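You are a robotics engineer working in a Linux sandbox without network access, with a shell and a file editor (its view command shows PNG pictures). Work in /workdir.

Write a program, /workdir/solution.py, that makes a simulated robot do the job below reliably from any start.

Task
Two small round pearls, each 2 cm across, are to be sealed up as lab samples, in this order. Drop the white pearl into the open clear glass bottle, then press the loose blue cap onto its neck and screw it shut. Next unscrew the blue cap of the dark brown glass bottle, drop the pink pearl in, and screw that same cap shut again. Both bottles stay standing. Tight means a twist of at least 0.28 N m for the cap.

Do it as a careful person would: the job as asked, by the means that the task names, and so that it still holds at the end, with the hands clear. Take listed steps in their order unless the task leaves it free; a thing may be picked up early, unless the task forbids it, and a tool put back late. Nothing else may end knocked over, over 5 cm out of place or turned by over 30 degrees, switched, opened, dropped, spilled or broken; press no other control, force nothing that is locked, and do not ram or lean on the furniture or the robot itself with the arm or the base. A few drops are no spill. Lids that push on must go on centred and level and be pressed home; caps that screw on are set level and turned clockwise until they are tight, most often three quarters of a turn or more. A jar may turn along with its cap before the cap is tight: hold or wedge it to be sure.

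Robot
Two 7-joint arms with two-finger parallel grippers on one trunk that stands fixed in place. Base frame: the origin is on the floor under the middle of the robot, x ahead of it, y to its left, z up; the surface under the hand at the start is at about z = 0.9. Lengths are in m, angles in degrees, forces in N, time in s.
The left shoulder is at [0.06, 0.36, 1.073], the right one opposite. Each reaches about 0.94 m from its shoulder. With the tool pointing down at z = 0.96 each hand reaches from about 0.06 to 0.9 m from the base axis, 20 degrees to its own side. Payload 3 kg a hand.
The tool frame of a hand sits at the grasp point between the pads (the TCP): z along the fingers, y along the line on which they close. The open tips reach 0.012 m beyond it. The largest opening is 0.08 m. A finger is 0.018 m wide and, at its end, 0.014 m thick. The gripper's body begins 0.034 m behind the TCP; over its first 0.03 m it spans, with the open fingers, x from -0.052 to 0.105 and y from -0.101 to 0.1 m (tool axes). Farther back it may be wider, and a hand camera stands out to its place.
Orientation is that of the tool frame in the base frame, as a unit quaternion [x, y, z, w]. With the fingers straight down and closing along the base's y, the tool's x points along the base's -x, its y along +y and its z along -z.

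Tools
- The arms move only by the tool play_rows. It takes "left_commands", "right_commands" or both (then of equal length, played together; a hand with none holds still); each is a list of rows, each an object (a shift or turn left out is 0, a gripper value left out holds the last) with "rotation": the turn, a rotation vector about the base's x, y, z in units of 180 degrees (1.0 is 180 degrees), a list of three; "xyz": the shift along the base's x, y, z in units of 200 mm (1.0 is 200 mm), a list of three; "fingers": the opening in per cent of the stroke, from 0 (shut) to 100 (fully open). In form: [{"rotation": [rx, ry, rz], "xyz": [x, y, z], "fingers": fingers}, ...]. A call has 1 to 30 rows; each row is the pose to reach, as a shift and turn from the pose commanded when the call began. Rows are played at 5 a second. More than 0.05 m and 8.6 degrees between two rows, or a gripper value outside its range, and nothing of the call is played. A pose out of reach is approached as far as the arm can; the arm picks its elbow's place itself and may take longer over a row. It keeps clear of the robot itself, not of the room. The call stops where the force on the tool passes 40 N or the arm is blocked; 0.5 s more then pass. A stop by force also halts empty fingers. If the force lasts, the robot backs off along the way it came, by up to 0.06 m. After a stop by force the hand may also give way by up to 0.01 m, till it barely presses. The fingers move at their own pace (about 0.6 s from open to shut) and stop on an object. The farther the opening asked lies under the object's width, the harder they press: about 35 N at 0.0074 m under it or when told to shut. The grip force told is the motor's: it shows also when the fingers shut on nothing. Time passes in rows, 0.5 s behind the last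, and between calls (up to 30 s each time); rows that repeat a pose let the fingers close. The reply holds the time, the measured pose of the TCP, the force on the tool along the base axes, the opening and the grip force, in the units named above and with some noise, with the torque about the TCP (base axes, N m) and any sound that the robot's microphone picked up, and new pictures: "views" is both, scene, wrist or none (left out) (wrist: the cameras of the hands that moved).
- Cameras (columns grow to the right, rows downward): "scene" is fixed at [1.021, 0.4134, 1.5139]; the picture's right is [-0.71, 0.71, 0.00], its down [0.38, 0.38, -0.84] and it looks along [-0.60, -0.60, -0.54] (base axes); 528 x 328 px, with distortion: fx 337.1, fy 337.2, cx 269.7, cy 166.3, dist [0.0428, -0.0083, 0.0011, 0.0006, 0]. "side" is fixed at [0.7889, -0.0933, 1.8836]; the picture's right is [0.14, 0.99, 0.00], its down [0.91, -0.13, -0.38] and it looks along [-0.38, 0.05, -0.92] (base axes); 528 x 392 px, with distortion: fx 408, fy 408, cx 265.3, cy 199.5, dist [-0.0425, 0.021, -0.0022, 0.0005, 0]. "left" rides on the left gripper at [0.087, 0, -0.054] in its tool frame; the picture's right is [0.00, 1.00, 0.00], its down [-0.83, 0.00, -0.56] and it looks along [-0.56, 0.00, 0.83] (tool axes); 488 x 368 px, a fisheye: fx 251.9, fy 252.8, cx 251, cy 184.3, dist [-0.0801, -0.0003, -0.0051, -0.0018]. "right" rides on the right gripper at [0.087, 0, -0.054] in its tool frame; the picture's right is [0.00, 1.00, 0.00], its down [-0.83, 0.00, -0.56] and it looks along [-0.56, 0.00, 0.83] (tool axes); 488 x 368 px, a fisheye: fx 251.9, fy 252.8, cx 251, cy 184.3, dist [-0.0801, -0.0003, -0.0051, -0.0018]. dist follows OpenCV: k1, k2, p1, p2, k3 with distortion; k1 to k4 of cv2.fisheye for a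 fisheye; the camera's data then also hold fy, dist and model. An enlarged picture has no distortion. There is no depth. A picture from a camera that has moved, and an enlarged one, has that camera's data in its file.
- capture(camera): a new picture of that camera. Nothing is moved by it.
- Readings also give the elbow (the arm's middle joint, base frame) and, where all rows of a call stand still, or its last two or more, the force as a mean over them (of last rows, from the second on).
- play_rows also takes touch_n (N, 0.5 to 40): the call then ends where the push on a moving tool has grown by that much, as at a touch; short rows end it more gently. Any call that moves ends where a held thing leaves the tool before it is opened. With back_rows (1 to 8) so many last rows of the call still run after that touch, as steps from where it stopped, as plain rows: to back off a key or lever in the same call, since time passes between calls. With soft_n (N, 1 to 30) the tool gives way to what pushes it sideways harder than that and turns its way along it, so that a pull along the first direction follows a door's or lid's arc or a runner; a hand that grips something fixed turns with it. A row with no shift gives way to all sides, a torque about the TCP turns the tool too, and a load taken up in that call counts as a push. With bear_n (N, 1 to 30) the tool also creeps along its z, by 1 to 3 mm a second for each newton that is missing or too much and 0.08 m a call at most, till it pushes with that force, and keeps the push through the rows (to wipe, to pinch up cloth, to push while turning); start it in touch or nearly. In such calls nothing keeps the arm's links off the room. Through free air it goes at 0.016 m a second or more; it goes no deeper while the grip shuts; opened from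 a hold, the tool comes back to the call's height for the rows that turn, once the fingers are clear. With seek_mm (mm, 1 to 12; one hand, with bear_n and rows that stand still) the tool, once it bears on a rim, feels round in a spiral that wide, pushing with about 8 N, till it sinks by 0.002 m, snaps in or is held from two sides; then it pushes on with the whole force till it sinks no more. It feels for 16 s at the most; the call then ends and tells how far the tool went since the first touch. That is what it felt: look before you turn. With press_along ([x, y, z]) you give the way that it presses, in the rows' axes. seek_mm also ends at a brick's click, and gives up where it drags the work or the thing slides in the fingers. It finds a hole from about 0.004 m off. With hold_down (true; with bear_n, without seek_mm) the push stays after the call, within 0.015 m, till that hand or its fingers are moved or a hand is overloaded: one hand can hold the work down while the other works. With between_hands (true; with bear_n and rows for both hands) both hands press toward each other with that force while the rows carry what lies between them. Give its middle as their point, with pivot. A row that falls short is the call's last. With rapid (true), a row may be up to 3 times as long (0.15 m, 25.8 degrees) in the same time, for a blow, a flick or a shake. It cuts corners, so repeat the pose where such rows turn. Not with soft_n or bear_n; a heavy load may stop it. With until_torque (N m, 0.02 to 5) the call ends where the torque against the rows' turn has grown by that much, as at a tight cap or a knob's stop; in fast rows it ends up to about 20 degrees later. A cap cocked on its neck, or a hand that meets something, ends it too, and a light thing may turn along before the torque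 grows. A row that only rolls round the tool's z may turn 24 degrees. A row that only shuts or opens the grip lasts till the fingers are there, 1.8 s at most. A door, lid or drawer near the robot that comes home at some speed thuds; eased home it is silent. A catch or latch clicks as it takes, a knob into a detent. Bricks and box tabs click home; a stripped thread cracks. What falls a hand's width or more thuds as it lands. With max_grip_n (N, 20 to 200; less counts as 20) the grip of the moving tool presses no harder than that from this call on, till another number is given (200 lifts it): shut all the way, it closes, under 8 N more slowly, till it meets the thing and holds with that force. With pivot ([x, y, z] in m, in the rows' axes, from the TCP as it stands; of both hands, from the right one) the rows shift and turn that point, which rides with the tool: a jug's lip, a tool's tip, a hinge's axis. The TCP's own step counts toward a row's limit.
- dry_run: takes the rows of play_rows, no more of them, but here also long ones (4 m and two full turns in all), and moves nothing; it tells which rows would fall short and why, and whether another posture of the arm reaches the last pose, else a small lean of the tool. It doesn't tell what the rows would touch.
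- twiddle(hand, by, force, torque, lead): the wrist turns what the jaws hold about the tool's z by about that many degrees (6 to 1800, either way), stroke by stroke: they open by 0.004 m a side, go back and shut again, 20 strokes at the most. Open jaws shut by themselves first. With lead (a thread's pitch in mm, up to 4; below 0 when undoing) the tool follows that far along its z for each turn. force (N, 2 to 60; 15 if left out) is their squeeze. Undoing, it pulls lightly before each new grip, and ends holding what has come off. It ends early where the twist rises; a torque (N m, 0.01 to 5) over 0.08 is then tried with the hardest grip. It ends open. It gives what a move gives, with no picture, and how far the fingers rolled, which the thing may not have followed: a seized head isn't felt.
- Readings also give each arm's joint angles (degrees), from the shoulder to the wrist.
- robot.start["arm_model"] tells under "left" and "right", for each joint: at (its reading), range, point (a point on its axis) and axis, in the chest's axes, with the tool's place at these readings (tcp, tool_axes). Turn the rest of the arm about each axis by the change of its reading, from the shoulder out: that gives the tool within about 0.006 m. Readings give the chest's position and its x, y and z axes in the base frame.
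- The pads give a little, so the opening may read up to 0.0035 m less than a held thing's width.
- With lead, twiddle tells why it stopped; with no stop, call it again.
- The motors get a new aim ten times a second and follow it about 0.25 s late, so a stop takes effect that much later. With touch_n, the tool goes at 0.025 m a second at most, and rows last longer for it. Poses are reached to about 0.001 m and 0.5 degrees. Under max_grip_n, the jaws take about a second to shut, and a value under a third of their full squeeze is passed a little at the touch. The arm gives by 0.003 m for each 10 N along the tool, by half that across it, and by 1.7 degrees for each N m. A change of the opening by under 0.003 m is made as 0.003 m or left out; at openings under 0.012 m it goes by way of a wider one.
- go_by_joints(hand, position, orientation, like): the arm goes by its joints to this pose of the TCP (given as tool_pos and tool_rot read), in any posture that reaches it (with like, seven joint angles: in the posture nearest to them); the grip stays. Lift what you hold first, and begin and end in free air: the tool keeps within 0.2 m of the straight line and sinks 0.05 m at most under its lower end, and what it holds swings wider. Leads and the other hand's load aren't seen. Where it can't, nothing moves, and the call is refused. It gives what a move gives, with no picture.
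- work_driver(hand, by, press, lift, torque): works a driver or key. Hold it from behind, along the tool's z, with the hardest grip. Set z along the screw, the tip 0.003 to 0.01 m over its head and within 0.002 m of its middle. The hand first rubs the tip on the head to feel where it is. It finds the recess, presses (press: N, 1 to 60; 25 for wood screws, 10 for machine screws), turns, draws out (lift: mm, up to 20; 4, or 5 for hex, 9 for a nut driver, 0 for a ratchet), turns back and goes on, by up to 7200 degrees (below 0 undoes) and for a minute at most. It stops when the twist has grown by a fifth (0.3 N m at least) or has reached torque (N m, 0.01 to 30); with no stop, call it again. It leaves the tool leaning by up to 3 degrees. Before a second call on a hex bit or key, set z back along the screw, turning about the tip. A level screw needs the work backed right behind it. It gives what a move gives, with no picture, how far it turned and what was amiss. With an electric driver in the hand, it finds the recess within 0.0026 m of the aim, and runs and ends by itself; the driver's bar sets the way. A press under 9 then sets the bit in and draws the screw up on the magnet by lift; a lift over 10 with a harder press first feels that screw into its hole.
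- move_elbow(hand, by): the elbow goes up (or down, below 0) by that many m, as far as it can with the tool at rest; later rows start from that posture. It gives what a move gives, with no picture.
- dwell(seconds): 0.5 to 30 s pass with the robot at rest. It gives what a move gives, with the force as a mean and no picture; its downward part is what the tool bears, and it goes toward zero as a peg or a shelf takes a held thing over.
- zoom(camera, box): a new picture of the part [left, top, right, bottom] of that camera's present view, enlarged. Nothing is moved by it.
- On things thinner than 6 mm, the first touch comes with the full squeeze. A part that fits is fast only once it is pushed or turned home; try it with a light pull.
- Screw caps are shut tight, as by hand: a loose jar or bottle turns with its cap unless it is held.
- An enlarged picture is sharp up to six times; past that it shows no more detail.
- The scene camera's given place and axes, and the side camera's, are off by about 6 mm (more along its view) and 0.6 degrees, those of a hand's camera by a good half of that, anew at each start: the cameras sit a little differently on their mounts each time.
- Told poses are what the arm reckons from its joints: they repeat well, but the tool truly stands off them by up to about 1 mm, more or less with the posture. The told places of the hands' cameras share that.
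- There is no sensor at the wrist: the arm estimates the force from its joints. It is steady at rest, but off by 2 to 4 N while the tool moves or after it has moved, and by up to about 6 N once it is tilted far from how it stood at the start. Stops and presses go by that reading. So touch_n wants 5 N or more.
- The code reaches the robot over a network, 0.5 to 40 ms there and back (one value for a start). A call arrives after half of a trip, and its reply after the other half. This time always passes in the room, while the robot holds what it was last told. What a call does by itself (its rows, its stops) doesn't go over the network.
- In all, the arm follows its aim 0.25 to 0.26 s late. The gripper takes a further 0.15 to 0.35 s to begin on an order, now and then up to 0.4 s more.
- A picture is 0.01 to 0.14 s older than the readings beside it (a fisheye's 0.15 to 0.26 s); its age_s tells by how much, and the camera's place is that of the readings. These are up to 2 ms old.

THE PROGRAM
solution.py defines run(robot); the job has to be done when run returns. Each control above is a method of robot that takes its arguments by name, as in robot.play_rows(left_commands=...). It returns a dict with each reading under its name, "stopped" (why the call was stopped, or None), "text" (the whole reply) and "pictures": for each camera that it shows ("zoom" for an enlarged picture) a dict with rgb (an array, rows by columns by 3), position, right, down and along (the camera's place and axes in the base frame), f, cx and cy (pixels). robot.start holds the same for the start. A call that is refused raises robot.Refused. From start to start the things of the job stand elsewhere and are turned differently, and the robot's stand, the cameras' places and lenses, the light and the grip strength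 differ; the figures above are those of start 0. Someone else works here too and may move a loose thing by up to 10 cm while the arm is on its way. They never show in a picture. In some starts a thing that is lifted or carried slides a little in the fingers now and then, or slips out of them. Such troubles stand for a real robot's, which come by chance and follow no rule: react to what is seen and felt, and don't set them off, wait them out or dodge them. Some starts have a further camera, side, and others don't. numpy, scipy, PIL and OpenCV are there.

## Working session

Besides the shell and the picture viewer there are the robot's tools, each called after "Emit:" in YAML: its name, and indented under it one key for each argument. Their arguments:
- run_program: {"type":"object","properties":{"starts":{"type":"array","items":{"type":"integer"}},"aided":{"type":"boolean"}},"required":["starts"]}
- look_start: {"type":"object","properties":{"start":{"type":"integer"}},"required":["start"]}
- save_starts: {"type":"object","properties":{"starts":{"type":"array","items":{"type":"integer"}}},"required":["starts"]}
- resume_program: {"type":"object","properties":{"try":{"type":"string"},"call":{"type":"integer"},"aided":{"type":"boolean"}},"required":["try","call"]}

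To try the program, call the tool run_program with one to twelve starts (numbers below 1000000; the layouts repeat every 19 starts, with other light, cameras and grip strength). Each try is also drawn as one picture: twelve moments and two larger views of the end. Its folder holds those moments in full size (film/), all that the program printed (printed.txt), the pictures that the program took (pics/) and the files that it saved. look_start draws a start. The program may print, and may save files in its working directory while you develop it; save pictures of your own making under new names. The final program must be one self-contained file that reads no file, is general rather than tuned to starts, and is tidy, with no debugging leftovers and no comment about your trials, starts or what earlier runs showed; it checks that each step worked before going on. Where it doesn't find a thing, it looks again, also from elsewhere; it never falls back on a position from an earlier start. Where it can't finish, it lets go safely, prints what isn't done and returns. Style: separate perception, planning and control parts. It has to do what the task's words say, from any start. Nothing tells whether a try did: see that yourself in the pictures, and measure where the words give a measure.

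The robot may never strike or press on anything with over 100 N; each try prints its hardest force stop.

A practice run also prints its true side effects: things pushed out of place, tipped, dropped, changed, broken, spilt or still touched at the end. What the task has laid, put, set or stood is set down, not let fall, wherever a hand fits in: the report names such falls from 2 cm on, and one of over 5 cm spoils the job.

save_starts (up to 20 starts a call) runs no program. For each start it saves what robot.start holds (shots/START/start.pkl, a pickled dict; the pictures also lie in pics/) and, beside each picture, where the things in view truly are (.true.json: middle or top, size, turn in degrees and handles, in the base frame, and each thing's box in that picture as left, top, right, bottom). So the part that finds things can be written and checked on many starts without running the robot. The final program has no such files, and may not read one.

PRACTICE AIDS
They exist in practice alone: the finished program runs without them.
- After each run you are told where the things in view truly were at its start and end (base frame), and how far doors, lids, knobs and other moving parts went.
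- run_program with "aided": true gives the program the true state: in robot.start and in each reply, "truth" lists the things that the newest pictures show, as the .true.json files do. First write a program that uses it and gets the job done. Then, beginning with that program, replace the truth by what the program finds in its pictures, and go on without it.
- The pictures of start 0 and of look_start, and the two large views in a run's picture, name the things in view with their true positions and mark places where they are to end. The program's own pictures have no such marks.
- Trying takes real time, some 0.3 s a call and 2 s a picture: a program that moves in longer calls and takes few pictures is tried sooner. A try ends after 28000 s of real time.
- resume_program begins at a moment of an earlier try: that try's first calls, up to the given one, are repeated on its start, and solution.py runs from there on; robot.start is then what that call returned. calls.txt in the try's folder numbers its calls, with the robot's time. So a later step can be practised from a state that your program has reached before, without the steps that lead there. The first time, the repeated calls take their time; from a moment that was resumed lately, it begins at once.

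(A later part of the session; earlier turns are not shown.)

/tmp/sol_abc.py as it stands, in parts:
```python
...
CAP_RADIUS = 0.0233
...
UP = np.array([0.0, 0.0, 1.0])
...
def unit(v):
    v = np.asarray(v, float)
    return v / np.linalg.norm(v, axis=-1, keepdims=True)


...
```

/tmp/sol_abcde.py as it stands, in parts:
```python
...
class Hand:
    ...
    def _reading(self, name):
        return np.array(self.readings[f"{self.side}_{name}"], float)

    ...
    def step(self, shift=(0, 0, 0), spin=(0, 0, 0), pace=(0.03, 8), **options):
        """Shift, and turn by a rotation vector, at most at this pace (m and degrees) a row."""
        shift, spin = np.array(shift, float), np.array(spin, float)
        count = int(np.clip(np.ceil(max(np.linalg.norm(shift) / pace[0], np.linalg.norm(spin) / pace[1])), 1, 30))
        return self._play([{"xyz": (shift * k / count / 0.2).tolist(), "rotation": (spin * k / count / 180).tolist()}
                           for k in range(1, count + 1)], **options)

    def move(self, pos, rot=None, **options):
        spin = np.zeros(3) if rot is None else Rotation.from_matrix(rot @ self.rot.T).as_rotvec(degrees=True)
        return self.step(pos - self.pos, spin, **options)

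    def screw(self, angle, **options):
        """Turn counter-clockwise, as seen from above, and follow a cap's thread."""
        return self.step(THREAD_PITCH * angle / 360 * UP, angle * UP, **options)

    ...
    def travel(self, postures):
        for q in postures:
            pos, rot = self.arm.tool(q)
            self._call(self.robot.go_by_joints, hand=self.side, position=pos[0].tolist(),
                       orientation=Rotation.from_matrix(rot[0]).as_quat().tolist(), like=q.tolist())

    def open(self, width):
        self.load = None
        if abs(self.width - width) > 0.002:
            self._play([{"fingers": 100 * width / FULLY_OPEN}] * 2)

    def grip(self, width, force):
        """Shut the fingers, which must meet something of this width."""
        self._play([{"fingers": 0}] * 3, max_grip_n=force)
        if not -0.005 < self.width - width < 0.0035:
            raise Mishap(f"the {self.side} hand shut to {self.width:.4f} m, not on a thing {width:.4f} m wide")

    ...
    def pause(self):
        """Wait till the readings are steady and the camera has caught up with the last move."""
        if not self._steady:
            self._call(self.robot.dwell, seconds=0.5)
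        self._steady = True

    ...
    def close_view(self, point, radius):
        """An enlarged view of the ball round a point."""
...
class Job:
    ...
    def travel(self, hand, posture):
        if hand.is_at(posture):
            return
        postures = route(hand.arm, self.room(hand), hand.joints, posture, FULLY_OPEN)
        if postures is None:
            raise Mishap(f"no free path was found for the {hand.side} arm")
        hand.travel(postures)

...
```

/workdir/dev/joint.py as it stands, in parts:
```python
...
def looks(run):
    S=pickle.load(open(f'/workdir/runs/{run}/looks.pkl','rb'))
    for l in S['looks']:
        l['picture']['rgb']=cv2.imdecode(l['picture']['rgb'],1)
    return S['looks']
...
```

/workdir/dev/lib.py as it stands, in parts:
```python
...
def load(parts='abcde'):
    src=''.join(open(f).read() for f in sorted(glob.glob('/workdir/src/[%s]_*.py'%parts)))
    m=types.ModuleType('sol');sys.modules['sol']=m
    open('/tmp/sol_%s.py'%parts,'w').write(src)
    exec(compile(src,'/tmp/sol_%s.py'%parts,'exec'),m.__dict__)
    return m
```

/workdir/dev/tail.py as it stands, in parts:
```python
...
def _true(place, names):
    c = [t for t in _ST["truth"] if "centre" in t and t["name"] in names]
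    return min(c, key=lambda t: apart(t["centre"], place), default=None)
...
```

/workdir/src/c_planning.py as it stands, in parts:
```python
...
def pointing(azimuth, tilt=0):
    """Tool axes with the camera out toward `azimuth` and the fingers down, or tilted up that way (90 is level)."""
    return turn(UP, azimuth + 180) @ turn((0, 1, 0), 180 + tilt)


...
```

Emit:
run_program:
  starts: [26,23,28,37]
  aided: true

```text
start 26: the program ran to its end; ended at 704 s after 454 calls; force stops 0; side effects: none; picture: runs/020_start26/film.png
truly, at the start (base frame, m): coin pearl middle [0.623, 0.078, 0.906], turned 122.0 degrees; lab bottle top [0.745, -0.047, 0.905], turned 161.0 degrees; lab bottle middle [0.745, -0.047, 0.968], turned 161.0 degrees; lab bottle middle [0.722, 0.098, 0.968], turned -66.0 degrees; coin pearl middle [0.816, 0.395, 0.906], turned 158.0 degrees; lab bottle top [0.722, 0.098, 0.905], turned -66.0 degrees; cap middle [0.722, 0.098, 1.029], turned -66.0 degrees
truly, at the end (base frame, m): coin pearl middle [0.727, -0.049, 0.911], turned 114.0 degrees; lab bottle top [0.744, -0.047, 0.905], turned 159.0 degrees; lab bottle middle [0.744, -0.047, 0.968], turned 159.0 degrees; lab bottle middle [0.722, 0.1, 0.968], turned -67.0 degrees; coin pearl middle [0.723, 0.101, 0.911], turned 171.0 degrees; lab bottle top [0.722, 0.1, 0.905], turned -67.0 degrees
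truly, parts that move: flat-nose pliers moving handle turns from 0 (shut) to 30 (open) degrees: 5 at the start, 5 to 5 on the way, 5 at the end; round-nose pliers moving handle turns from 0 (shut) to 30 (open) degrees: 5 at the start, 5 to 5 on the way, 5 at the end
Both pearls are sealed in their bottles.
calls 454 robot time 703.9 real 1444

start 23: the program ran to its end; ended at 547 s after 462 calls; force stops 0; side effects: lab bottle/cap is still touched; picture: runs/020_start23/film.png
truly, at the start (base frame, m): coin pearl middle [0.599, -0.108, 0.906], turned 122.0 degrees; lab bottle top [0.572, 0.087, 0.905], turned -51.0 degrees; lab bottle middle [0.572, 0.087, 0.968], turned -51.0 degrees; lab bottle middle [0.62, 0.343, 0.968], turned 110.0 degrees; coin pearl middle [0.873, 0.126, 0.906], turned -68.0 degrees; lab bottle top [0.62, 0.343, 0.905], turned 110.0 degrees; cap middle [0.62, 0.343, 1.029], turned 110.0 degrees; cap middle [0.71, -0.17, 0.913], turned 90.0 degrees
truly, at the end (base frame, m): coin pearl middle [0.56, 0.092, 0.911], turned 167.0 degrees; lab bottle top [0.571, 0.087, 0.905], turned -51.0 degrees; lab bottle middle [0.571, 0.087, 0.968], turned -51.0 degrees; lab bottle middle [0.62, 0.344, 0.968], turned 111.0 degrees; coin pearl middle [0.873, 0.126, 0.906], turned -68.0 degrees; lab bottle top [0.62, 0.344, 0.905], turned 111.0 degrees; cap middle [0.482, 0.379, 1.32], turned 75.0 degrees; cap middle [0.571, 0.087, 1.029], turned 107.0 degrees
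truly, parts that move: round-nose pliers moving handle turns from 0 (shut) to 30 (open) degrees: 5 at the start, 5 to 5 on the way, 5 at the end; flat-nose pliers moving handle turns from 0 (shut) to 30 (open) degrees: 5 at the start, 5 to 5 on the way, 5 at the end; eyelet press lever turns from 0 (shut) to 65 (open) degrees: -0 at the start, -0 to -0 on the way, -0 at the end; resin curing lamp power switch turns from -26 (shut) to 26 (open) degrees: -26 at the start, -26 to -26 on the way, -26 at the end
Trying to drop the pink pearl into the brown bottle: the left arm refused a move: it found no way there; nothing moved.
Trying to drop the pink pearl into the brown bottle: the left arm refused a move: it found no way there; nothing moved.
Trying to drop the pink pearl into the brown bottle: the left arm refused a move: it found no way there; nothing moved.
Trying to drop the pink pearl into the brown bottle: the left arm refused a move: it found no way there; nothing moved.
Trying to drop the pink pearl into the brown bottle: the left arm refused a move: it found no way there; nothing moved.
Trying to drop the pink pearl into the brown bottle: the left arm refused a move: it found no way there; nothing moved.
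Not done: drop the pink pearl into the brown bottle; screw the brown bottle shut again.
calls 456 robot time 547.4 real 1266

start 28: the program ran to its end; ended at 696 s after 499 calls; force stops 0; side effects: none; picture: runs/020_start28/film.png
truly, at the start (base frame, m): coin pearl middle [0.517, 0.021, 0.906], turned -145.0 degrees; lab bottle top [0.619, -0.084, 0.905], turned -71.0 degrees; lab bottle middle [0.619, -0.084, 0.968], turned -71.0 degrees; lab bottle middle [0.751, 0.224, 0.968], turned 125.0 degrees; coin pearl middle [0.789, 0.517, 0.906], turned 74.0 degrees; lab bottle top [0.751, 0.224, 0.905], turned 125.0 degrees; cap middle [0.751, 0.224, 1.029], turned 125.0 degrees
truly, at the end (base frame, m): coin pearl middle [0.618, -0.084, 0.911], turned -103.0 degrees; lab bottle top [0.617, -0.083, 0.905], turned -74.0 degrees; lab bottle middle [0.617, -0.083, 0.968], turned -74.0 degrees; lab bottle middle [0.751, 0.223, 0.968], turned 124.0 degrees; coin pearl middle [0.753, 0.222, 0.911], turned 55.0 degrees; lab bottle top [0.751, 0.223, 0.905], turned 124.0 degrees; cap middle [0.751, 0.223, 1.029], turned -136.0 degrees; cap middle [0.617, -0.083, 1.029], turned -27.0 degrees
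truly, parts that move: flat-nose pliers moving handle turns from 0 (shut) to 30 (open) degrees: 5 at the start, 5 to 5 on the way, 5 at the end; round-nose pliers moving handle turns from 0 (shut) to 30 (open) degrees: 5 at the start, 5 to 5 on the way, 5 at the end; eyelet press lever turns from 0 (shut) to 65 (open) degrees: -0 at the start, -0 to -0 on the way, -0 at the end
Trying to screw the loose cap onto the clear bottle: the right hand was stopped: stopped in row 3 (right hand): the held thing left the tool; the commanded pose is now the measured one.
While letting go: the cap slipped out of the right hand.
Both pearls are sealed in their bottles.
calls 499 robot time 696.3 real 1542

start 37: the program ran to its end; ended at 884 s after 568 calls; force stops 0; side effects: none; picture: runs/020_start37/film.png
truly, at the start (base frame, m): coin pearl middle [0.719, -0.27, 0.906], turned -6.0 degrees; lab bottle middle [0.742, -0.034, 0.968], turned -137.0 degrees; lab bottle middle [0.639, 0.076, 0.968], turned 76.0 degrees; coin pearl middle [0.8, 0.485, 0.906], turned 116.0 degrees; lab bottle top [0.639, 0.076, 0.905], turned 76.0 degrees; cap middle [0.639, 0.076, 1.029], turned 76.0 degrees; cap middle [0.71, -0.22, 0.913], turned 90.0 degrees
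truly, at the end (base frame, m): coin pearl middle [0.743, -0.035, 0.911], turned -79.0 degrees; lab bottle top [0.742, -0.034, 0.905], turned -137.0 degrees; lab bottle middle [0.742, -0.034, 0.968], turned -137.0 degrees; lab bottle middle [0.64, 0.073, 0.968], turned 85.0 degrees; coin pearl middle [0.641, 0.072, 0.911], turned 74.0 degrees; lab bottle top [0.64, 0.073, 0.905], turned 85.0 degrees
truly, parts that move: flat-nose pliers moving handle turns from 0 (shut) to 30 (open) degrees: 5 at the start, 5 to 5 on the way, 5 at the end; round-nose pliers moving handle turns from 0 (shut) to 30 (open) degrees: 5 at the start, 5 to 5 on the way, 5 at the end
Trying to drop the white pearl into the clear bottle: the right hand was stopped: stopped in row 5 (right hand): the held thing left the tool; the commanded pose is now the measured one.
While letting go: the white pearl slipped out of the right hand.
Trying to unscrew the brown bottle's cap: the left hand was stopped: stopped in row 1 (left hand): the held thing left the tool; the commanded pose is now the measured one.
While letting go: the cap slipped out of the left hand.
Both pearls are sealed in their bottles.
calls 568 robot time 883.7 real 1820
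```

```bash
cd /workdir; grep -n '>> uncap' runs/020_start23/log.txt; awk '/>> take_off/{f=1} f' runs/020_start23/log.txt | tail -n +48 | cut -c1-230 | head -120
```

```text
196:[181 244s] >> uncap brown bottle
[240 342s] pl l [0.6207, 0.3444, 1.0372] yaw -125.2 F [-0.2, 2.4, -0.7] Tz -0.06 -0.19 w 0.0455 g 27.5 in [-2  0  3] t0 y-49      
[241 344s] pl l [0.6205, 0.3437, 1.0587] yaw -125.3 F [1.1, 0.5, -2.5] Tz -0.16 -0.16 w 0.0455 g 27.6 in [-1  0  3] t0 y-49   {'touch_n': 9}   
[242 345s] pl l [0.6198, 0.3451, 1.0655] yaw -125.3 F [1.0, 1.3, -2.3] Tz -0.11 -0.15 w 0.0455 g 27.2 in [-1  0  2] t0 y-49      
[243 346s] pl l [0.5802, 0.3443, 1.1158] yaw -125.2 F [1.2, -0.2, -0.8] Tz 0.16 -0.14 w 0.0455 g 27.2 in [-2  0  3] t1 y-49      
[245 347s] see mouth exp [0.6202 0.3443] range 0.15 [0.6202 0.3442] dz 0.3 sh 0.93  true [0.62, 0.344, 0.968] tilt 0 ERR [0.2 0.2]
[245 347s] >> put_down left
[246 347s] inhand True [-1.4  0.2  2.3] tilt 0.3 true [-1.9 -0.4  2.9] tilt 1
[247 353s] go l [0.7192, 0.1894, 1.1161] yaw 14.6 F [0.2, 0.7, -0.9] Tz -0.06 -0.19 w 0.0455 g 26.9 in [ 0 -2  3] t0 y91 q [10, 24, 6, 80, -2, 77, 30]     
[248 354s] pl l [0.7183, 0.1896, 0.9702] yaw 15.5 F [1.7, 1.4, -0.2] Tz -0.1 -0.2 w 0.0454 g 26.7 in [-1 -1  3] t1 y92      
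[249 357s] pl l [0.7185, 0.1893, 0.9268] yaw 14.9 F [1.5, 0.1, 0.9] Tz 0.0 -0.2 w 0.0454 g 25.6 in [-1 -1  3] t0 y91   {'touch_n': 10}   
[250 360s] pl l [0.7194, 0.1892, 0.9161] yaw 14.9 F [0.2, -0.8, -0.3] Tz 0.12 -0.2 w 0.0454 g 26.2 in [-1  0  3] t0 y91   {'touch_n': 7}  STOP stopped in row 11 (left hand): the force on the tool changed by as much as was asked; t
[251 361s] pl l [0.7183, 0.1896, 0.9162] yaw 14.9 F [0.3, -1.6, -2.1] Tz 0.07 -0.2 w 0.0662 g 0.0      
[252 362s] pl l [0.7188, 0.1892, 0.9699] yaw 14.9 F [-0.9, 0.4, -1.2] Tz -0.08 -0.21 w 0.0662 g 0.2      
[253 364s] pl l [0.7187, 0.1898, 1.1158] yaw 14.9 F [2.3, 0.3, -1.5] Tz -0.06 -0.2 w 0.0662 g 0.1      
[253 364s] >> let_go
[254 366s] pl l [0.7188, 0.1898, 1.116] yaw 14.9 F [1.7, -0.3, -0.5] Tz -0.05 -0.22 w 0.0799 g 0.1      
[255 368s] go l [0.4806, 0.3953, 1.3229] yaw 0.0 F [0.3, -0.1, -1.7] Tz 0.0 -0.2 w 0.0799 g 0.1 q [-4, -21, 0, 103, 0, 98, -5]     
[256 369s] pl r [0.6147, 0.3429, 0.9576] yaw -159.9 F [-2.9, 2.0, 0.5] Tz 0.01 -0.21 w 0.0799 g 0.0      
[257 370s] pl r [0.5827, 0.3298, 0.9579] yaw -160.0 F [-2.7, 1.1, -0.4] Tz -0.14 -0.07 w 0.0799 g 0.0      
[258 372s] pl r [0.5823, 0.3308, 1.065] yaw -159.9 F [-3.3, 1.3, 0.6] Tz -0.19 -0.13 w 0.0799 g 0.1      
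[259 373s] pl r [0.5834, 0.3326, 1.1468] yaw -159.9 F [-3.3, 1.7, 0.0] Tz -0.14 -0.23 w 0.0799 g 0.0      
[260 376s] go r [0.7249, -0.1912, 1.2988] yaw 85.5 F [-2.4, 1.9, 1.3] Tz -0.13 0.14 w 0.0799 g 0.0 q [31, 10, -6, 87, -52, 67, -33]     
[261 378s] go r [0.4799, -0.3961, 1.3233] yaw 0.2 F [-0.4, 0.3, 1.2] Tz 0.02 -0.09 w 0.0799 g 0.1 q [-5, -21, 0, 104, 0, 97, -5]     
[261 378s] >> drop pink pearl brown bottle
[261 378s] >> survey brown bottle
[266 380s] see capped exp [0.5712 0.0907] range 0.50 [0.5714 0.0905] dz -3.1 sh 1.00  true [0.571, 0.087, 1.029] tilt 0 ERR [0.4 3.5]
[267 380s] see mouth exp [0.6202 0.3442] range 0.41 [0.6199 0.3465] dz -1.5 sh 0.90  true [0.62, 0.344, 0.968] tilt 0 ERR [-0.1  2.5]
[268 380s] see cap exp [0.72 0.19] range 0.61 NONE   
[269 380s] see cap exp [0.72 0.19] range 0.82 NONE   
[270 380s] see cap exp [ 0.634 -0.02 ] range 0.67 NONE   
[271 380s] see cap exp [0.632 0.254] range 0.84 NONE   
[272 380s] see cap exp [0.616 0.216] range 0.80 NONE   
[273 380s] see cap exp [ 0.85  -0.324] range 0.66 NONE   
[274 380s] see cap exp [0.614 0.016] range 0.64 NONE  true [0.571, 0.087, 1.029] tilt 0 
[275 380s] see pink exp [0.8721 0.1305] range 0.72 [0.8724 0.1303] dz -3.9 sh 0.93  true [0.873, 0.126, 0.906] tilt 0 ERR [-0.6  4.3]
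[275 380s] >> pick left pink pearl
[275 380s] >> approach left pink pearl
[276 386s] pl l [0.4796, 0.3957, 1.3223] yaw 0.0 F [1.2, -0.5, -1.7] Tz 0.04 -0.1 w 0.0454 g 24.5 in [-1 -1  2] t0 y76      
[277 387s] go l [0.6958, 0.3033, 1.2634] yaw 0.7 F [-2.1, -0.2, -2.7] Tz -0.04 -0.1 w 0.0454 g 23.9 in [-2 -1  3] t7 y77 q [8, 11, -2, 77, -1, 84, 6]     
[278 390s] go l [0.8346, 0.1417, 1.1164] yaw -0.1 F [1.0, -0.9, -0.2] Tz -0.03 -0.08 w 0.0454 g 23.8 in [-1 -2  3] t15 y76 q [16, 44, 0, 50, -5, 71, 18]     
[280 391s] see pink exp [0.8724 0.1303] range 0.28 [0.8742 0.1277] dz 2.3 sh 1.00  true [0.873, 0.126, 0.906] tilt 0 ERR [1.2 1.7]
[281 393s] pl l [0.8736, 0.1279, 0.9553] yaw -0.0 F [0.1, 0.5, -0.7] Tz 0.04 0.03 w 0.0454 g 24.5 in [-1 -2  3] t15 y76      
[283 394s] see pink exp [0.8742 0.1277] range 0.13 NONE  true [0.873, 0.126, 0.906] tilt 0 
[284 397s] pl l [0.8357, 0.1413, 1.1155] yaw -0.0 F [-1.5, 1.9, -1.0] Tz 0.03 -0.03 w 0.0454 g 24.5 in [-1 -1  3] t15 y76      
[284 397s] >> search pink pearl
[288 398s] see pink exp [0.8742 0.1277] range 0.28 [0.8745 0.1277] dz 2.5 sh 1.00  true [0.873, 0.126, 0.906] tilt 0 ERR [1.5 1.7]
[289 399s] pl l [0.8357, 0.1412, 1.1159] yaw -0.0 F [-1.6, 1.9, -0.9] Tz 0.0 -0.04 w 0.0454 g 24.0 in [-1 -2  2] t15 y76      
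[289 399s] REFUSED go_by_joints it found no way there; nothing moved
[289 399s] PRINT Trying to drop the pink pearl into the brown bottle: the left arm refused a move: it found no way there; nothing moved.
[289 399s] >> let_go
[290 401s] pl l [0.8357, 0.1412, 1.1158] yaw -0.0 F [-1.6, 1.9, -1.1] Tz 0.01 -0.04 w 0.0799 g 0.1      
[291 402s] go l [0.6965, 0.303, 1.2642] yaw 0.4 F [-0.2, 0.4, -2.0] Tz -0.14 0.02 w 0.0799 g 0.0 q [7, 12, -2, 77, -2, 84, 6]     
[292 405s] go l [0.4808, 0.3958, 1.3227] yaw 0.2 F [-0.5, -1.3, -0.7] Tz 0.03 0.03 w 0.0799 g 0.2 q [-5, -21, 0, 104, 0, 97, -5]     
[292 405s] >> drop pink pearl brown bottle
[292 405s] >> survey brown bottle
[296 406s] see capped exp [0.5714 0.0905] range 0.50 [0.5712 0.0906] dz -3.5 sh 1.00  true [0.571, 0.087, 1.029] tilt 0 ERR [0.2 3.6]
[297 406s] see mouth exp [0.6199 0.3465] range 0.41 [0.6199 0.3466] dz -0.9 sh 0.90  true [0.62, 0.344, 0.968] tilt 0 ERR [-0.1  2.6]
[298 406s] see cap exp [0.72 0.19] range 0.61 NONE   
[299 406s] see cap exp [0.72 0.19] range 0.82 NONE   
[300 406s] see cap exp [ 0.634 -0.02 ] range 0.67 NONE   
[301 406s] see cap exp [0.632 0.254] range 0.83 NONE   
[302 406s] see cap exp [0.616 0.216] range 0.80 NONE   
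[303 406s] see cap exp [ 0.85  -0.324] range 0.66 NONE   
[304 406s] see cap exp [0.614 0.016] range 0.64 NONE  true [0.571, 0.087, 1.029] tilt 0 
[305 406s] see pink exp [0.8745 0.1277] range 0.73 [0.8721 0.1304] dz -3.9 sh 0.90  true [0.873, 0.126, 0.906] tilt 0 ERR [-0.9  4.4]
[305 406s] >> pick left pink pearl
[305 406s] >> approach left pink pearl
[306 412s] pl l [0.4801, 0.3961, 1.3225] yaw 0.2 F [-0.6, -0.6, -0.7] Tz -0.05 0.06 w 0.0454 g 24.4 in [-2  0  2] t1 y76      
[307 413s] go l [0.6943, 0.2942, 1.2631] yaw -15.5 F [-0.4, 1.3, -0.7] Tz 0.03 0.11 w 0.0454 g 24.3 in [-2 -1  2] t7 y60 q [1, 11, 6, 78, 0, 84, -9]     
[308 416s] go l [0.8336, 0.1414, 1.1158] yaw -30.0 F [0.3, -0.3, -2.4] Tz 0.02 0.01 w 0.0454 g 24.5 in [-2 -1  3] t15 y46 q [12, 44, 6, 52, 0, 70, -14]     
[310 416s] see pink exp [0.8721 0.1304] range 0.28 [0.8738 0.1277] dz 3.1 sh 1.00  true [0.873, 0.126, 0.906] tilt 0 ERR [0.8 1.7]
[311 419s] pl l [0.875, 0.1269, 0.9565] yaw -29.9 F [0.9, 0.5, 0.1] Tz -0.18 0.19 w 0.0454 g 24.2 in [-2 -2  3] t15 y46      
[313 420s] see pink exp [0.8738 0.1277] range 0.13 NONE  true [0.873, 0.126, 0.906] tilt 0 
[314 422s] pl l [0.8332, 0.1421, 1.1161] yaw -29.9 F [0.9, 0.1, -1.4] Tz 0.03 0.08 w 0.0454 g 24.7 in [-2 -2  3] t15 y46      
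[314 422s] >> search pink pearl
[318 424s] see pink exp [0.8738 0.1277] range 0.28 [0.8743 0.1278] dz -0.8 sh 0.90  true [0.873, 0.126, 0.906] tilt 0 ERR [1.3 1.8]
[319 425s] pl l [0.8332, 0.1419, 1.1163] yaw -30.0 F [0.7, 0.3, -1.5] Tz 0.01 0.09 w 0.0454 g 24.4 in [-1 -2  3] t15 y46      
[319 425s] REFUSED go_by_joints it found no way there; nothing moved
[319 425s] PRINT Trying to drop the pink pearl into the brown bottle: the left arm refused a move: it found no way there; nothing moved.
[319 425s] >> let_go
[320 426s] pl l [0.8332, 0.1419, 1.1162] yaw -30.0 F [0.8, 0.4, -1.6] Tz 0.01 0.09 w 0.0799 g 0.0      
[321 428s] go l [0.6937, 0.2932, 1.2629] yaw -16.0 F [0.2, -0.6, -1.5] Tz -0.15 0.0 w 0.0799 g 0.1 q [5, 11, 2, 78, 0, 84, -10]     
[322 431s] go l [0.4809, 0.3959, 1.3223] yaw -0.0 F [0.9, 0.0, -1.1] Tz 0.04 -0.08 w 0.0799 g 0.1 q [-5, -21, 0, 104, 0, 97, -5]     
[322 431s] >> drop pink pearl brown bottle
[322 431s] >> survey brown bottle
[326 432s] see capped exp [0.5712 0.0906] range 0.50 [0.5712 0.0904] dz -3.5 sh 1.00  true [0.571, 0.087, 1.029] tilt 0 ERR [0.2 3.4]
[327 432s] see mouth exp [0.6199 0.3466] range 0.41 [0.6198 0.3464] dz -1.5 sh 0.91  true [0.62, 0.344, 0.968] tilt 0 ERR [-0.2  2.4]
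[328 432s] see cap exp [0.72 0.19] range 0.60 NONE   
[329 432s] see cap exp [0.72 0.19] range 0.82 NONE   
[330 432s] see cap exp [ 0.634 -0.02 ] range 0.67 NONE   
[331 432s] see cap exp [0.632 0.254] range 0.83 NONE   
[332 432s] see cap exp [0.616 0.216] range 0.80 NONE   
[333 432s] see cap exp [ 0.85  -0.324] range 0.66 NONE   
[334 432s] see cap exp [0.614 0.016] range 0.64 NONE  true [0.571, 0.087, 1.029] tilt 0 
[335 432s] see pink exp [0.8743 0.1278] range 0.73 [0.8721 0.1302] dz -4.7 sh 1.00  true [0.873, 0.126, 0.906] tilt 0 ERR [-0.9  4.2]
[335 432s] >> pick left pink pearl
[335 432s] >> approach left pink pearl
[336 438s] pl l [0.4801, 0.3961, 1.3229] yaw -0.0 F [2.0, -1.0, -0.6] Tz 0.01 -0.09 w 0.0454 g 24.1 in [-2  0  3] t1 y76      
[337 441s] go l [0.6953, 0.2326, 1.2366] yaw -120.8 F [-1.3, -0.4, -1.1] Tz -0.06 -0.04 w 0.0454 g 24.0 in [-2  1  3] t10 y-45 q [-4, 17, 23, 74, -17, 88, -102]     
[338 444s] go l [0.8341, 0.1413, 1.1155] yaw 135.0 F [-0.5, -0.2, 0.6] Tz 0.06 0.11 w 0.0454 g 24.2 in [0 2 5] t15 y-149 q [-7, 54, 50, 45, -34, 78, -200]     
[340 445s] see pink exp [0.8721 0.1302] range 0.29 [0.8744 0.1294] dz 4.1 sh 1.00  true [0.873, 0.126, 0.906] tilt 0 ERR [1.4 3.4]
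[341 447s] pl l [0.8746, 0.1295, 0.9566] yaw 135.2 F [0.8, 0.0, -0.9] Tz 0.08 0.07 w 0.0454 g 24.0 in [0 3 4] t15 y-149      
[343 448s] see pink exp [0.8744 0.1294] range 0.15 NONE  true [0.873, 0.126, 0.906] tilt 0 
[344 450s] pl l [0.8338, 0.1408, 1.1158] yaw 135.1 F [0.2, 0.1, -1.6] Tz -0.07 0.04 w 0.0452 g 24.1 in [0 2 4] t15 y-149      
[344 450s] >> search pink pearl
[348 451s] see pink exp [0.8744 0.1294] range 0.29 [0.8744 0.1291] dz 2.4 sh 1.00  true [0.873, 0.126, 0.906] tilt 0 ERR [1.4 3.1]
[349 453s] pl l [0.8339, 0.1408, 1.1159] yaw 135.0 F [0.8, -0.2, -1.2] Tz -0.08 0.05 w 0.0452 g 24.0 in [0 2 4] t15 y-149      
[349 453s] REFUSED go_by_joints it found no way there; nothing moved
[349 453s] PRINT Trying to drop the pink pearl into the brown bottle: the left arm refused a move: it found no way there; nothing moved.
[349 453s] >> let_go
[350 454s] pl l [0.8339, 0.1408, 1.1158] yaw 135.0 F [0.8, -0.2, -1.4] Tz -0.09 0.05 w 0.0799 g 0.1      
[351 457s] go l [0.6962, 0.2418, 1.2428] yaw -119.9 F [2.3, -0.6, -1.7] Tz 0.05 0.15 w 0.0799 g 0.0 q [-8, 16, 26, 74, -16, 88, -102]     
[352 460s] go l [0.4801, 0.396, 1.3231] yaw 0.1 F [-0.3, 0.7, -2.0] Tz -0.08 0.05 w 0.0799 g 0.1 q [-5, -21, 0, 103, 0, 98, -5]     
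[352 460s] >> drop pink pearl brown bottle
[352 460s] >> survey brown bottle
[356 461s] see capped exp [0.5712 0.0904] range 0.50 [0.5715 0.0905] dz -3.2 sh 0.99  true [0.571, 0.087, 1.029] tilt 0 ERR [0.5 3.5]
[357 461s] see mouth exp [0.6198 0.3464] range 0.41 [0.6201 0.3466] dz -1.2 sh 0.91  true [0.62, 0.344, 0.968] tilt 0 ERR [0.1 2.6]
[358 461s] see cap exp [0.72 0.19] range 0.61 NONE   
[359 461s] see cap exp [0.72 0.19] range 0.82 NONE   
[360 461s] see cap exp [ 0.634 -0.02 ] range 0.67 NONE   
```

View /workdir/runs/020_start23/film.png

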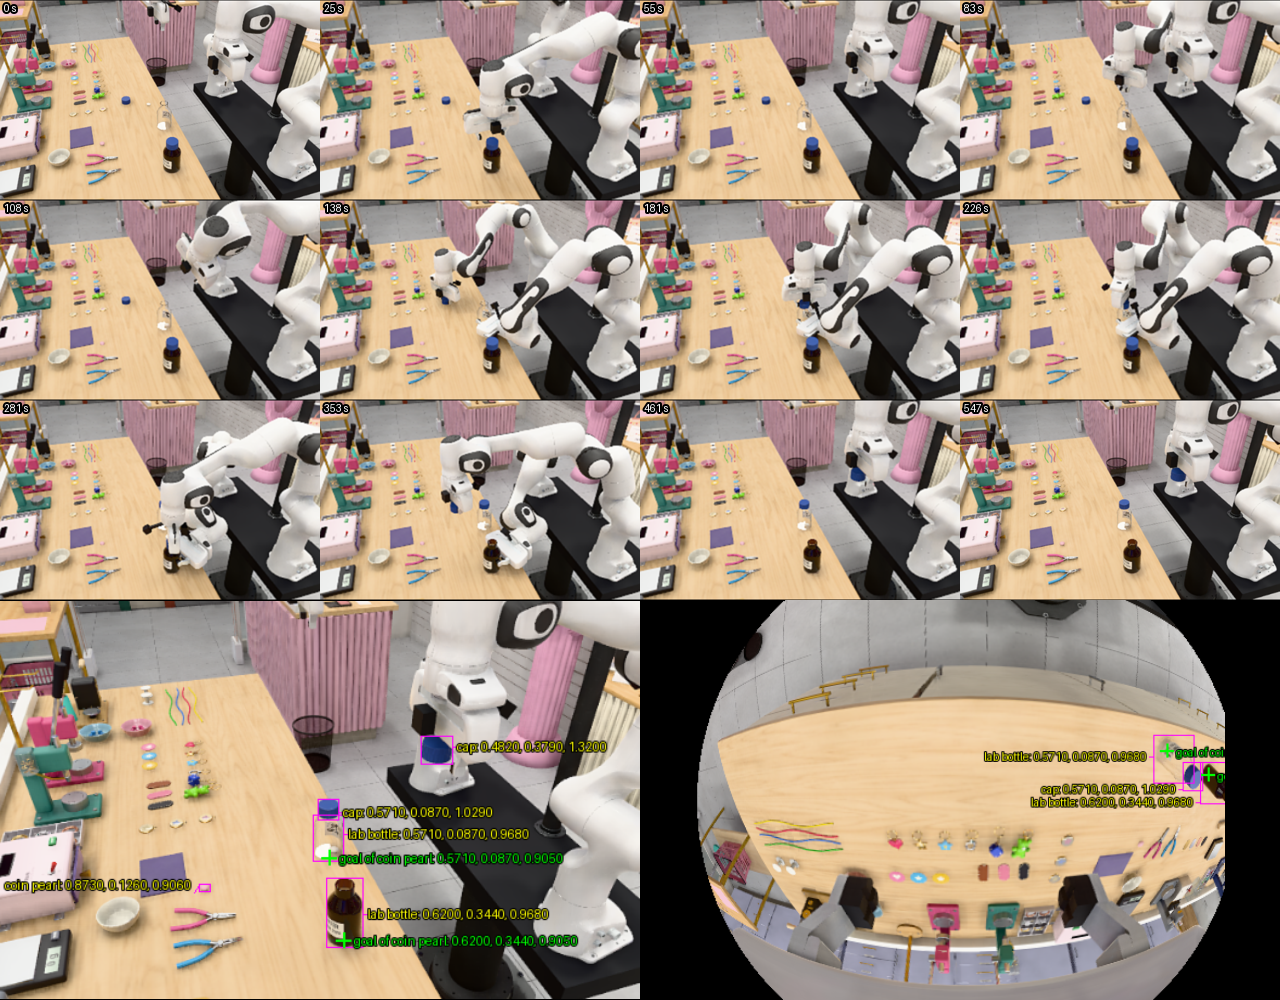

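```bash
cd /workdir && python3 - <<'EOF'
import pickle
S=pickle.load(open('runs/020_start23/looks.pkl','rb'))
for s in S['seen']:
    if 244<=s[0]<=278 and s[1]=='cap' and s[2][1]>0.12: print(s)
EOF
awk '/>> take_off/{f=1} f' runs/020_start23/log.txt | head -50 | cut -c1-200; sed -n 245,256p runs/020_start23/calls.txt | cut -c1-300; ls runs/020_start23/pics | tail -150 | head -30
```

```text
(244, 'cap', [0.579, 0.343, 1.113], 1, -49.0)
(245, 'cap', [0.579, 0.343, 1.113], 1, -49.0)
(246, 'cap', [0.579, 0.343, 1.113], 1, -49.0)
(247, 'cap', [0.72, 0.188, 1.113], 0, 91.0)
(248, 'cap', [0.719, 0.189, 0.967], 1, 92.0)
(249, 'cap', [0.72, 0.189, 0.924], 0, 91.0)
(250, 'cap', [0.72, 0.189, 0.913], 0, 91.0)
(251, 'cap', [0.722, 0.18, 0.914], 1, 91.0)
(252, 'cap', [0.722, 0.179, 0.967], 1, 91.0)
(253, 'cap', [0.722, 0.179, 1.113], 1, 91.0)
(254, 'cap', [0.724, 0.172, 1.113], 1, 91.0)
(255, 'cap', [0.482, 0.377, 1.321], 1, 76.0)
(256, 'cap', [0.482, 0.378, 1.32], 0, 76.0)
(257, 'cap', [0.483, 0.378, 1.32], 0, 76.0)
(258, 'cap', [0.483, 0.378, 1.32], 0, 76.0)
(259, 'cap', [0.483, 0.378, 1.32], 0, 76.0)
(260, 'cap', [0.483, 0.377, 1.32], 0, 76.0)
(261, 'cap', [0.482, 0.378, 1.32], 0, 76.0)
(262, 'cap', [0.482, 0.378, 1.32], 0, 76.0)
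(263, 'cap', [0.482, 0.378, 1.32], 0, 76.0)
(264, 'cap', [0.482, 0.378, 1.32], 0, 76.0)
(265, 'cap', [0.482, 0.378, 1.32], 0, 76.0)
(266, 'cap', [0.482, 0.378, 1.32], 0, 76.0)
(267, 'cap', [0.482, 0.378, 1.32], 0, 76.0)
(268, 'cap', [0.482, 0.378, 1.32], 0, 76.0)
(269, 'cap', [0.482, 0.378, 1.32], 0, 76.0)
(270, 'cap', [0.482, 0.378, 1.32], 0, 76.0)
(271, 'cap', [0.482, 0.378, 1.32], 0, 76.0)
(272, 'cap', [0.482, 0.378, 1.32], 0, 76.0)
(273, 'cap', [0.482, 0.378, 1.32], 0, 76.0)
(274, 'cap', [0.482, 0.378, 1.32], 0, 76.0)
(275, 'cap', [0.482, 0.378, 1.32], 0, 76.0)
(276, 'cap', [0.481, 0.395, 1.32], 0, 76.0)
(277, 'cap', [0.698, 0.302, 1.261], 7, 77.0)
(278, 'cap', [0.836, 0.14, 1.114], 15, 76.0)
[209 279s] >> take_off left brown bottle
[209 279s] >> regrip left
[210 281s] pl l [0.6199, 0.3442, 1.0367] yaw 164.9 F [1.3, 1.1, -1.3] Tz -0.07 -0.12 w 0.0596 g 0.1      
[211 282s] pl l [0.6199, 0.3441, 1.0367] yaw 164.9 F [0.8, 0.2, -1.6] Tz -0.07 -0.12 w 0.0463 g 27.5 in [0 0 8] t0 y110   {'max_grip_n': 200}   
[211 282s] << regrip idle 0.02 [('cap', [0.62, 0.344, 1.029], 110.0, 0), ('lab', [0.62, 0.344, 0.968], 110.0, 0)]
[212 285s] pl l [0.6203, 0.3446, 1.0374] yaw -124.9 F [1.1, 0.4, -0.6] Tz 0.09 -0.13 w 0.0463 g 27.2 in [-1  0  8] t0 y-179      
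[212 285s] >> regrip left
[213 286s] pl l [0.6203, 0.3445, 1.0374] yaw -124.9 F [1.2, -0.2, -0.5] Tz 0.01 -0.19 w 0.0601 g 0.1      
[214 288s] pl l [0.6203, 0.344, 1.0354] yaw 164.7 F [0.1, 0.3, -0.5] Tz 0.01 -0.19 w 0.0601 g 0.0      
[215 290s] pl l [0.6203, 0.3438, 1.0355] yaw 164.6 F [-0.2, 0.3, -0.3] Tz 0.02 -0.11 w 0.047 g 27.1 in [0 0 7] t0 y-179   {'max_grip_n': 30}   
[215 290s] << regrip idle 0.10 [('cap', [0.62, 0.344, 1.029], -179.0, 0), ('lab', [0.62, 0.344, 0.968], 110.0, 0)]
[216 293s] pl l [0.6201, 0.3444, 1.0364] yaw -125.2 F [0.0, -1.1, -1.8] Tz 0.06 -0.11 w 0.047 g 26.7 in [0 0 6] t0 y-109      
[216 293s] >> regrip left
[217 295s] pl l [0.6201, 0.3444, 1.0364] yaw -125.2 F [0.0, -1.4, -1.8] Tz 0.07 -0.1 w 0.0599 g 0.0      
[218 297s] pl l [0.6203, 0.3443, 1.0365] yaw 164.9 F [0.1, -0.9, -0.1] Tz -0.08 -0.11 w 0.0599 g 0.0      
[219 298s] pl l [0.6203, 0.3441, 1.0365] yaw 164.9 F [0.9, -1.0, -0.8] Tz -0.12 -0.03 w 0.0468 g 26.4 in [0 0 7] t0 y-109   {'max_grip_n': 30}   
[219 298s] << regrip idle 0.01 [('cap', [0.62, 0.344, 1.03], -109.0, 0), ('lab', [0.62, 0.344, 0.968], 111.0, 0)]
[220 301s] pl l [0.6202, 0.3444, 1.0372] yaw -125.1 F [1.0, 1.3, -0.6] Tz -0.04 -0.01 w 0.0468 g 27.4 in [0 0 6] t0 y-40      
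[220 301s] >> regrip left
[221 303s] pl l [0.6201, 0.3445, 1.0371] yaw -125.1 F [1.1, 0.6, -0.5] Tz -0.04 0.02 w 0.0598 g 0.1      
[222 305s] pl l [0.6208, 0.3441, 1.0354] yaw 165.1 F [-0.3, 0.1, -0.8] Tz 0.04 0.01 w 0.0598 g 0.1      
[223 306s] pl l [0.6208, 0.3439, 1.0354] yaw 165.1 F [-0.2, 0.0, -0.7] Tz 0.05 0.0 w 0.0463 g 26.9 in [-1  0  4] t0 y-40   {'max_grip_n': 30}   
[223 306s] << regrip idle 0.01 [('cap', [0.62, 0.344, 1.031], -40.0, 0), ('lab', [0.62, 0.344, 0.968], 110.0, 0)]
[224 310s] pl l [0.6205, 0.3447, 1.0365] yaw -124.8 F [1.0, 2.4, -1.2] Tz -0.22 0.05 w 0.0463 g 26.8 in [-1  0  5] t0 y31      
[224 310s] >> regrip left
[225 311s] pl l [0.6202, 0.344, 1.0363] yaw -124.8 F [1.4, 1.0, -1.0] Tz -0.18 0.01 w 0.0601 g 0.0      
[226 313s] pl l [0.6205, 0.3445, 1.0363] yaw 164.5 F [0.0, 0.0, -1.0] Tz -0.07 0.04 w 0.0601 g 0.0      
[227 315s] pl l [0.6206, 0.3444, 1.0364] yaw 164.9 F [0.6, -0.6, -0.2] Tz -0.11 -0.07 w 0.0466 g 26.9 in [0 1 4] t0 y31   {'max_grip_n': 30}   
[227 315s] << regrip idle -0.06 [('cap', [0.62, 0.344, 1.032], 31.0, 0), ('lab', [0.62, 0.344, 0.968], 111.0, 0)]
[228 318s] pl l [0.6202, 0.3446, 1.0369] yaw -125.0 F [2.8, 1.6, -0.5] Tz -0.1 -0.09 w 0.0466 g 27.1 in [-1  0  4] t0 y101      
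[228 318s] >> regrip left
[229 319s] pl l [0.6207, 0.3444, 1.0369] yaw -125.0 F [0.5, 0.1, -1.0] Tz -0.02 -0.22 w 0.0596 g 0.1      
[230 321s] pl l [0.6202, 0.3439, 1.0358] yaw 164.6 F [-1.1, -0.7, -0.4] Tz 0.02 -0.22 w 0.0596 g 0.1      
[231 323s] pl l [0.6201, 0.344, 1.0359] yaw 164.6 F [-1.1, -0.3, -0.2] Tz 0.02 -0.18 w 0.047 g 26.7 in [0 0 3] t0 y100   {'max_grip_n': 30}   
[231 323s] << regrip idle 0.12 [('cap', [0.62, 0.344, 1.033], 100.0, 0), ('lab', [0.62, 0.344, 0.968], 111.0, 0)]
[232 326s] pl l [0.6198, 0.3446, 1.0367] yaw -125.4 F [0.5, 0.5, 0.4] Tz -0.08 -0.14 w 0.047 g 27.4 in [0 1 4] t0 y170      
[232 326s] >> regrip left
[233 327s] pl l [0.6199, 0.3446, 1.0367] yaw -125.4 F [0.7, 0.0, 0.4] Tz -0.08 -0.16 w 0.0599 g 0.1      
[234 329s] pl l [0.6199, 0.3442, 1.0362] yaw 164.9 F [0.5, 0.0, -0.9] Tz 0.11 -0.16 w 0.0599 g 0.0      
[235 331s] pl l [0.62, 0.3443, 1.0363] yaw 165.4 F [0.8, -0.7, -1.0] Tz 0.07 -0.11 w 0.0466 g 27.0 in [0 0 3] t0 y171   {'max_grip_n': 30}   
[235 331s] << regrip idle 0.14 [('cap', [0.62, 0.344, 1.033], 171.0, 0), ('lab', [0.62, 0.344, 0.968], 111.0, 0)]
[236 334s] pl l [0.6198, 0.3443, 1.0365] yaw -124.7 F [-0.1, 0.7, -0.3] Tz 0.07 -0.15 w 0.0466 g 27.1 in [0 0 3] t0 y-119      
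[236 334s] >> regrip left
[237 335s] pl l [0.6198, 0.3443, 1.0364] yaw -124.7 F [0.0, 0.4, -0.3] Tz 0.07 -0.16 w 0.0596 g 0.0      
[238 337s] pl l [0.6208, 0.3436, 1.0361] yaw 164.7 F [2.3, 0.3, -0.1] Tz -0.02 -0.15 w 0.0596 g 0.0      
[239 339s] pl l [0.6209, 0.3436, 1.0361] yaw 164.6 F [2.4, 0.3, -0.1] Tz -0.01 -0.16 w 0.0455 g 27.4 in [-1  0  3] t0 y-119   {'max_grip_n': 30}   
[239 339s] << regrip idle 0.07 [('cap', [0.62, 0.344, 1.033], -119.0, 0), ('lab', [0.62, 0.344, 0.968], 111.0, 0)]
[240 342s] pl l [0.6207, 0.3444, 1.0372] yaw -125.2 F [-0.2, 2.4, -0.7] Tz -0.06 -0.19 w 0.0455 g 27.5 in [-2  0  3] t0 y-49      
[241 344s] pl l [0.6205, 0.3437, 1.0587] yaw -125.3 F [1.1, 0.5, -2.5] Tz -0.16 -0.16 w 0.0455 g 27.6 in [-1  0  3] t0 y-49   {'touch_n': 9}   
[242 345s] pl l [0.6198, 0.3451, 1.0655] yaw -125.3 F [1.0, 1.3, -2.3] Tz -0.11 -0.15 w 0.0455 g 27.2 in [-1  0  2] t0 y-49      
245 347.3 s zoom
246 347.4 s zoom
247 352.9 s go_by_joints
248 354.4 s play_rows
249 356.7 s play_rows
250 359.6 s play_rows
251 360.9 s play_rows
252 362.1 s play_rows
253 364.1 s play_rows
254 365.5 s play_rows
255 368.2 s go_by_joints
256 369.3 s play_rows
360_zoom.json
360_zoom.png
367_left.json
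367_left.png
368_right.json
368_right.png
369_zoom.json
369_zoom.png
370_zoom.json
370_zoom.png
371_zoom.json
371_zoom.png
372_zoom.json
372_zoom.png
373_zoom.json
373_zoom.png
374_zoom.json
374_zoom.png
375_zoom.json
375_zoom.png
376_zoom.json
376_zoom.png
377_zoom.json
377_zoom.png
378_zoom.json
378_zoom.png
384_zoom.json
384_zoom.png
387_zoom.json
387_zoom.png
```

```bash
cd /workdir && ls runs/020_start23/pics | awk -F_ '$1>=244 && $1<=285' | grep png | tr '\n' ' '; cat mont.py | head -30; for r in runs/017_* runs/019_* runs/020_*; do echo $r $(grep max_grip_n $r/log.txt | grep -o ' w 0.04[0-9]* g [0-9.]*' | awk '{printf "%.1f ", $2*1000}'); done
```

```text
282_zoom.png 283_zoom.png import sys,pickle,numpy as np,cv2
def mont(ims,cols,scale=1):
    h=max(i.shape[0] for i in ims);w=max(i.shape[1] for i in ims)
    rows=(len(ims)+cols-1)//cols
    out=np.zeros((rows*h,cols*w,3),np.uint8)
    for k,i in enumerate(ims):
        out[(k//cols)*h:(k//cols)*h+i.shape[0],(k%cols)*w:(k%cols)*w+i.shape[1]]=i
    if scale!=1: out=cv2.resize(out,None,fx=scale,fy=scale,interpolation=cv2.INTER_CUBIC)
    return out
if __name__=='__main__':
    for cam in ['scene','left','right']:
        for j,rng in enumerate([range(0,9),range(9,19)]):
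            ims=[pickle.load(open(f'shots/{i}/start.pkl','rb'))['pictures'][cam]['rgb'][:,:,::-1] for i in rng]
            cv2.imwrite(f'view/{cam}{j}.png',mont(ims,3))
runs/017_start0 46.5 46.7 46.0 46.7 46.9 46.0 46.7 46.9 46.0 46.2 46.5 46.7 46.9 46.7 46.0 46.5 46.9 46.9 45.8 46.9 46.7 45.8 46.7 46.9 46.2 46.9
runs/017_start1 47.0 45.8 46.9 46.3 46.5 47.0 46.8 45.6 45.5 45.6 46.8 46.9 46.3 46.3 46.9 46.8 46.3 46.6 46.3 46.3 47.0 46.8 45.8 46.8 46.2
runs/019_start23 47.0 47.0 46.6 47.0 46.4 46.3 47.0 46.8
runs/019_start26
runs/019_start28 47.0 46.5 46.5 46.2 46.7 45.7 46.7 47.0 46.2 46.5 46.2
runs/019_start37 46.1 46.5 46.9 46.1 46.8 46.9 46.2 46.3 46.9
runs/020_start23 46.8 46.8 46.6 47.0 46.4 46.3 47.0 46.8 46.3 47.0 46.8 46.3 46.6 47.0 46.6 45.5
runs/020_start26 46.9 46.7 46.2 46.9 46.9 46.7 46.5 46.7 46.9 46.9 46.2 46.9 46.7 46.5 46.7 46.9 46.9 46.5 46.2 46.7 46.5 46.2 46.9 46.9 46.0 46.7 46.2
runs/020_start28 47.0 46.5 46.5 46.5 47.0 47.0 46.2 46.5 47.0 47.0 46.7 47.0 46.0 46.5 47.0 46.7 46.0 46.7 46.7 47.0 46.7 45.7 46.7 47.0 46.2 46.5 46.2
runs/020_start37 46.1 46.5 47.0 46.6 46.2 46.8 46.9 46.3 46.6 46.3 46.3 46.3 46.9 46.8 46.3 46.8 47.0 46.8 46.5 45.5 47.0 45.6 45.8 46.1 46.1 46.1 46.6 47.0 46.8 46.1 46.8 47.0 46.5 46.3 46.3
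```

```bash
cd /workdir && cat build.sh dev/x_roll.py | head -50; cat > dev/x_stick.py <<'EOF'
FORCE=30
def _rel(h,tag):
    h._steady=False;h.pause()
    t=_true(h.pos,["cap"])
    print(tag,"tcp",h.pos,"w",h.width,"F",h._reading("wrist_force"),"cap",t["centre"],"in",(1000*(t["centre"]-h.pos)@h.rot).round(),t["tilt"],t["yaw"])
    return np.array(t["centre"])
def _stuck(h,tag):
    h.step(0.012*UP)
    c=_rel(h,tag+" lifted")
    return c[2]>0.92
def _main(robot):
    job=Job(robot);h=job.hands[0]
    h.grip(2*CAP_RADIUS,FORCE);_rel(h,"grip")
    h.screw(70,pace=(0.01,6))
    h.step(0.022*UP,pace=(0.002,8),touch_n=9,may_stop=True)
    h.move(np.array([0.62,0.3445,1.066]));h.move(np.array([0.58,0.3445,1.116]))
    h.travel([np.array([10, 24, 6, 80, -2, 77, 30.])])
    h.move(np.array([0.7185,0.1895,0.97]),pointing(195));h.move(np.array([0.7185,0.1895,0.927]),pointing(195),pace=(0.005,4),touch_n=10)
    h.step(-0.016*UP,pace=(0.0015,4),touch_n=7,may_stop=True);_rel(h,"down")
    h.open(0.066);_rel(h,"open")
    if not _stuck(h,"plain"): return
    cv2.imwrite("stuck.png",h.close_view(h.pos,0.05).rgb[...,::-1])
    def down(n):
        h.step(-0.02*UP,pace=(0.0015,4),touch_n=n,may_stop=True);c=_rel(h,"down %d"%n);return unit((h.pos-c)*(1,1,0))
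    d=down(7)
    h.step(-0.01*d,pace=(0.002,4),bear_n=10,may_stop=True);_rel(h,"dragged")
    if not _stuck(h,"drag10"): return
    d=down(7)
    h.step(spin=20*UP,pace=(0.002,4),bear_n=15,may_stop=True);_rel(h,"twisted")
    if not _stuck(h,"twist15"): return
    d=down(20)
    if not _stuck(h,"press20"): return
    d=down(7)
    h.step(-0.01*d,pace=(0.002,4),bear_n=25,may_stop=True);_rel(h,"dragged")
    if not _stuck(h,"drag25"): return
EOF
./build.sh dev dev/x_stick.py
```

```text
#!/bin/bash
cd /workdir
if [ "$1" = final ]; then cat src/[a-e]_*.py > solution.py; else cat src/[a-e]_*.py dev/tail.py $2 > solution.py; fi
python3 -m py_compile solution.py && wc -l solution.py
def _main(robot):
    j = Job(robot)
    j.white.on_table = False
    j.let_go()
    j.attempt("prepare", j.prepare)
    def roll():
        j.survey(j.cap)
        j.stand_up(j.cap)
    print(j.attempt("roll", roll))
1772 solution.py
```

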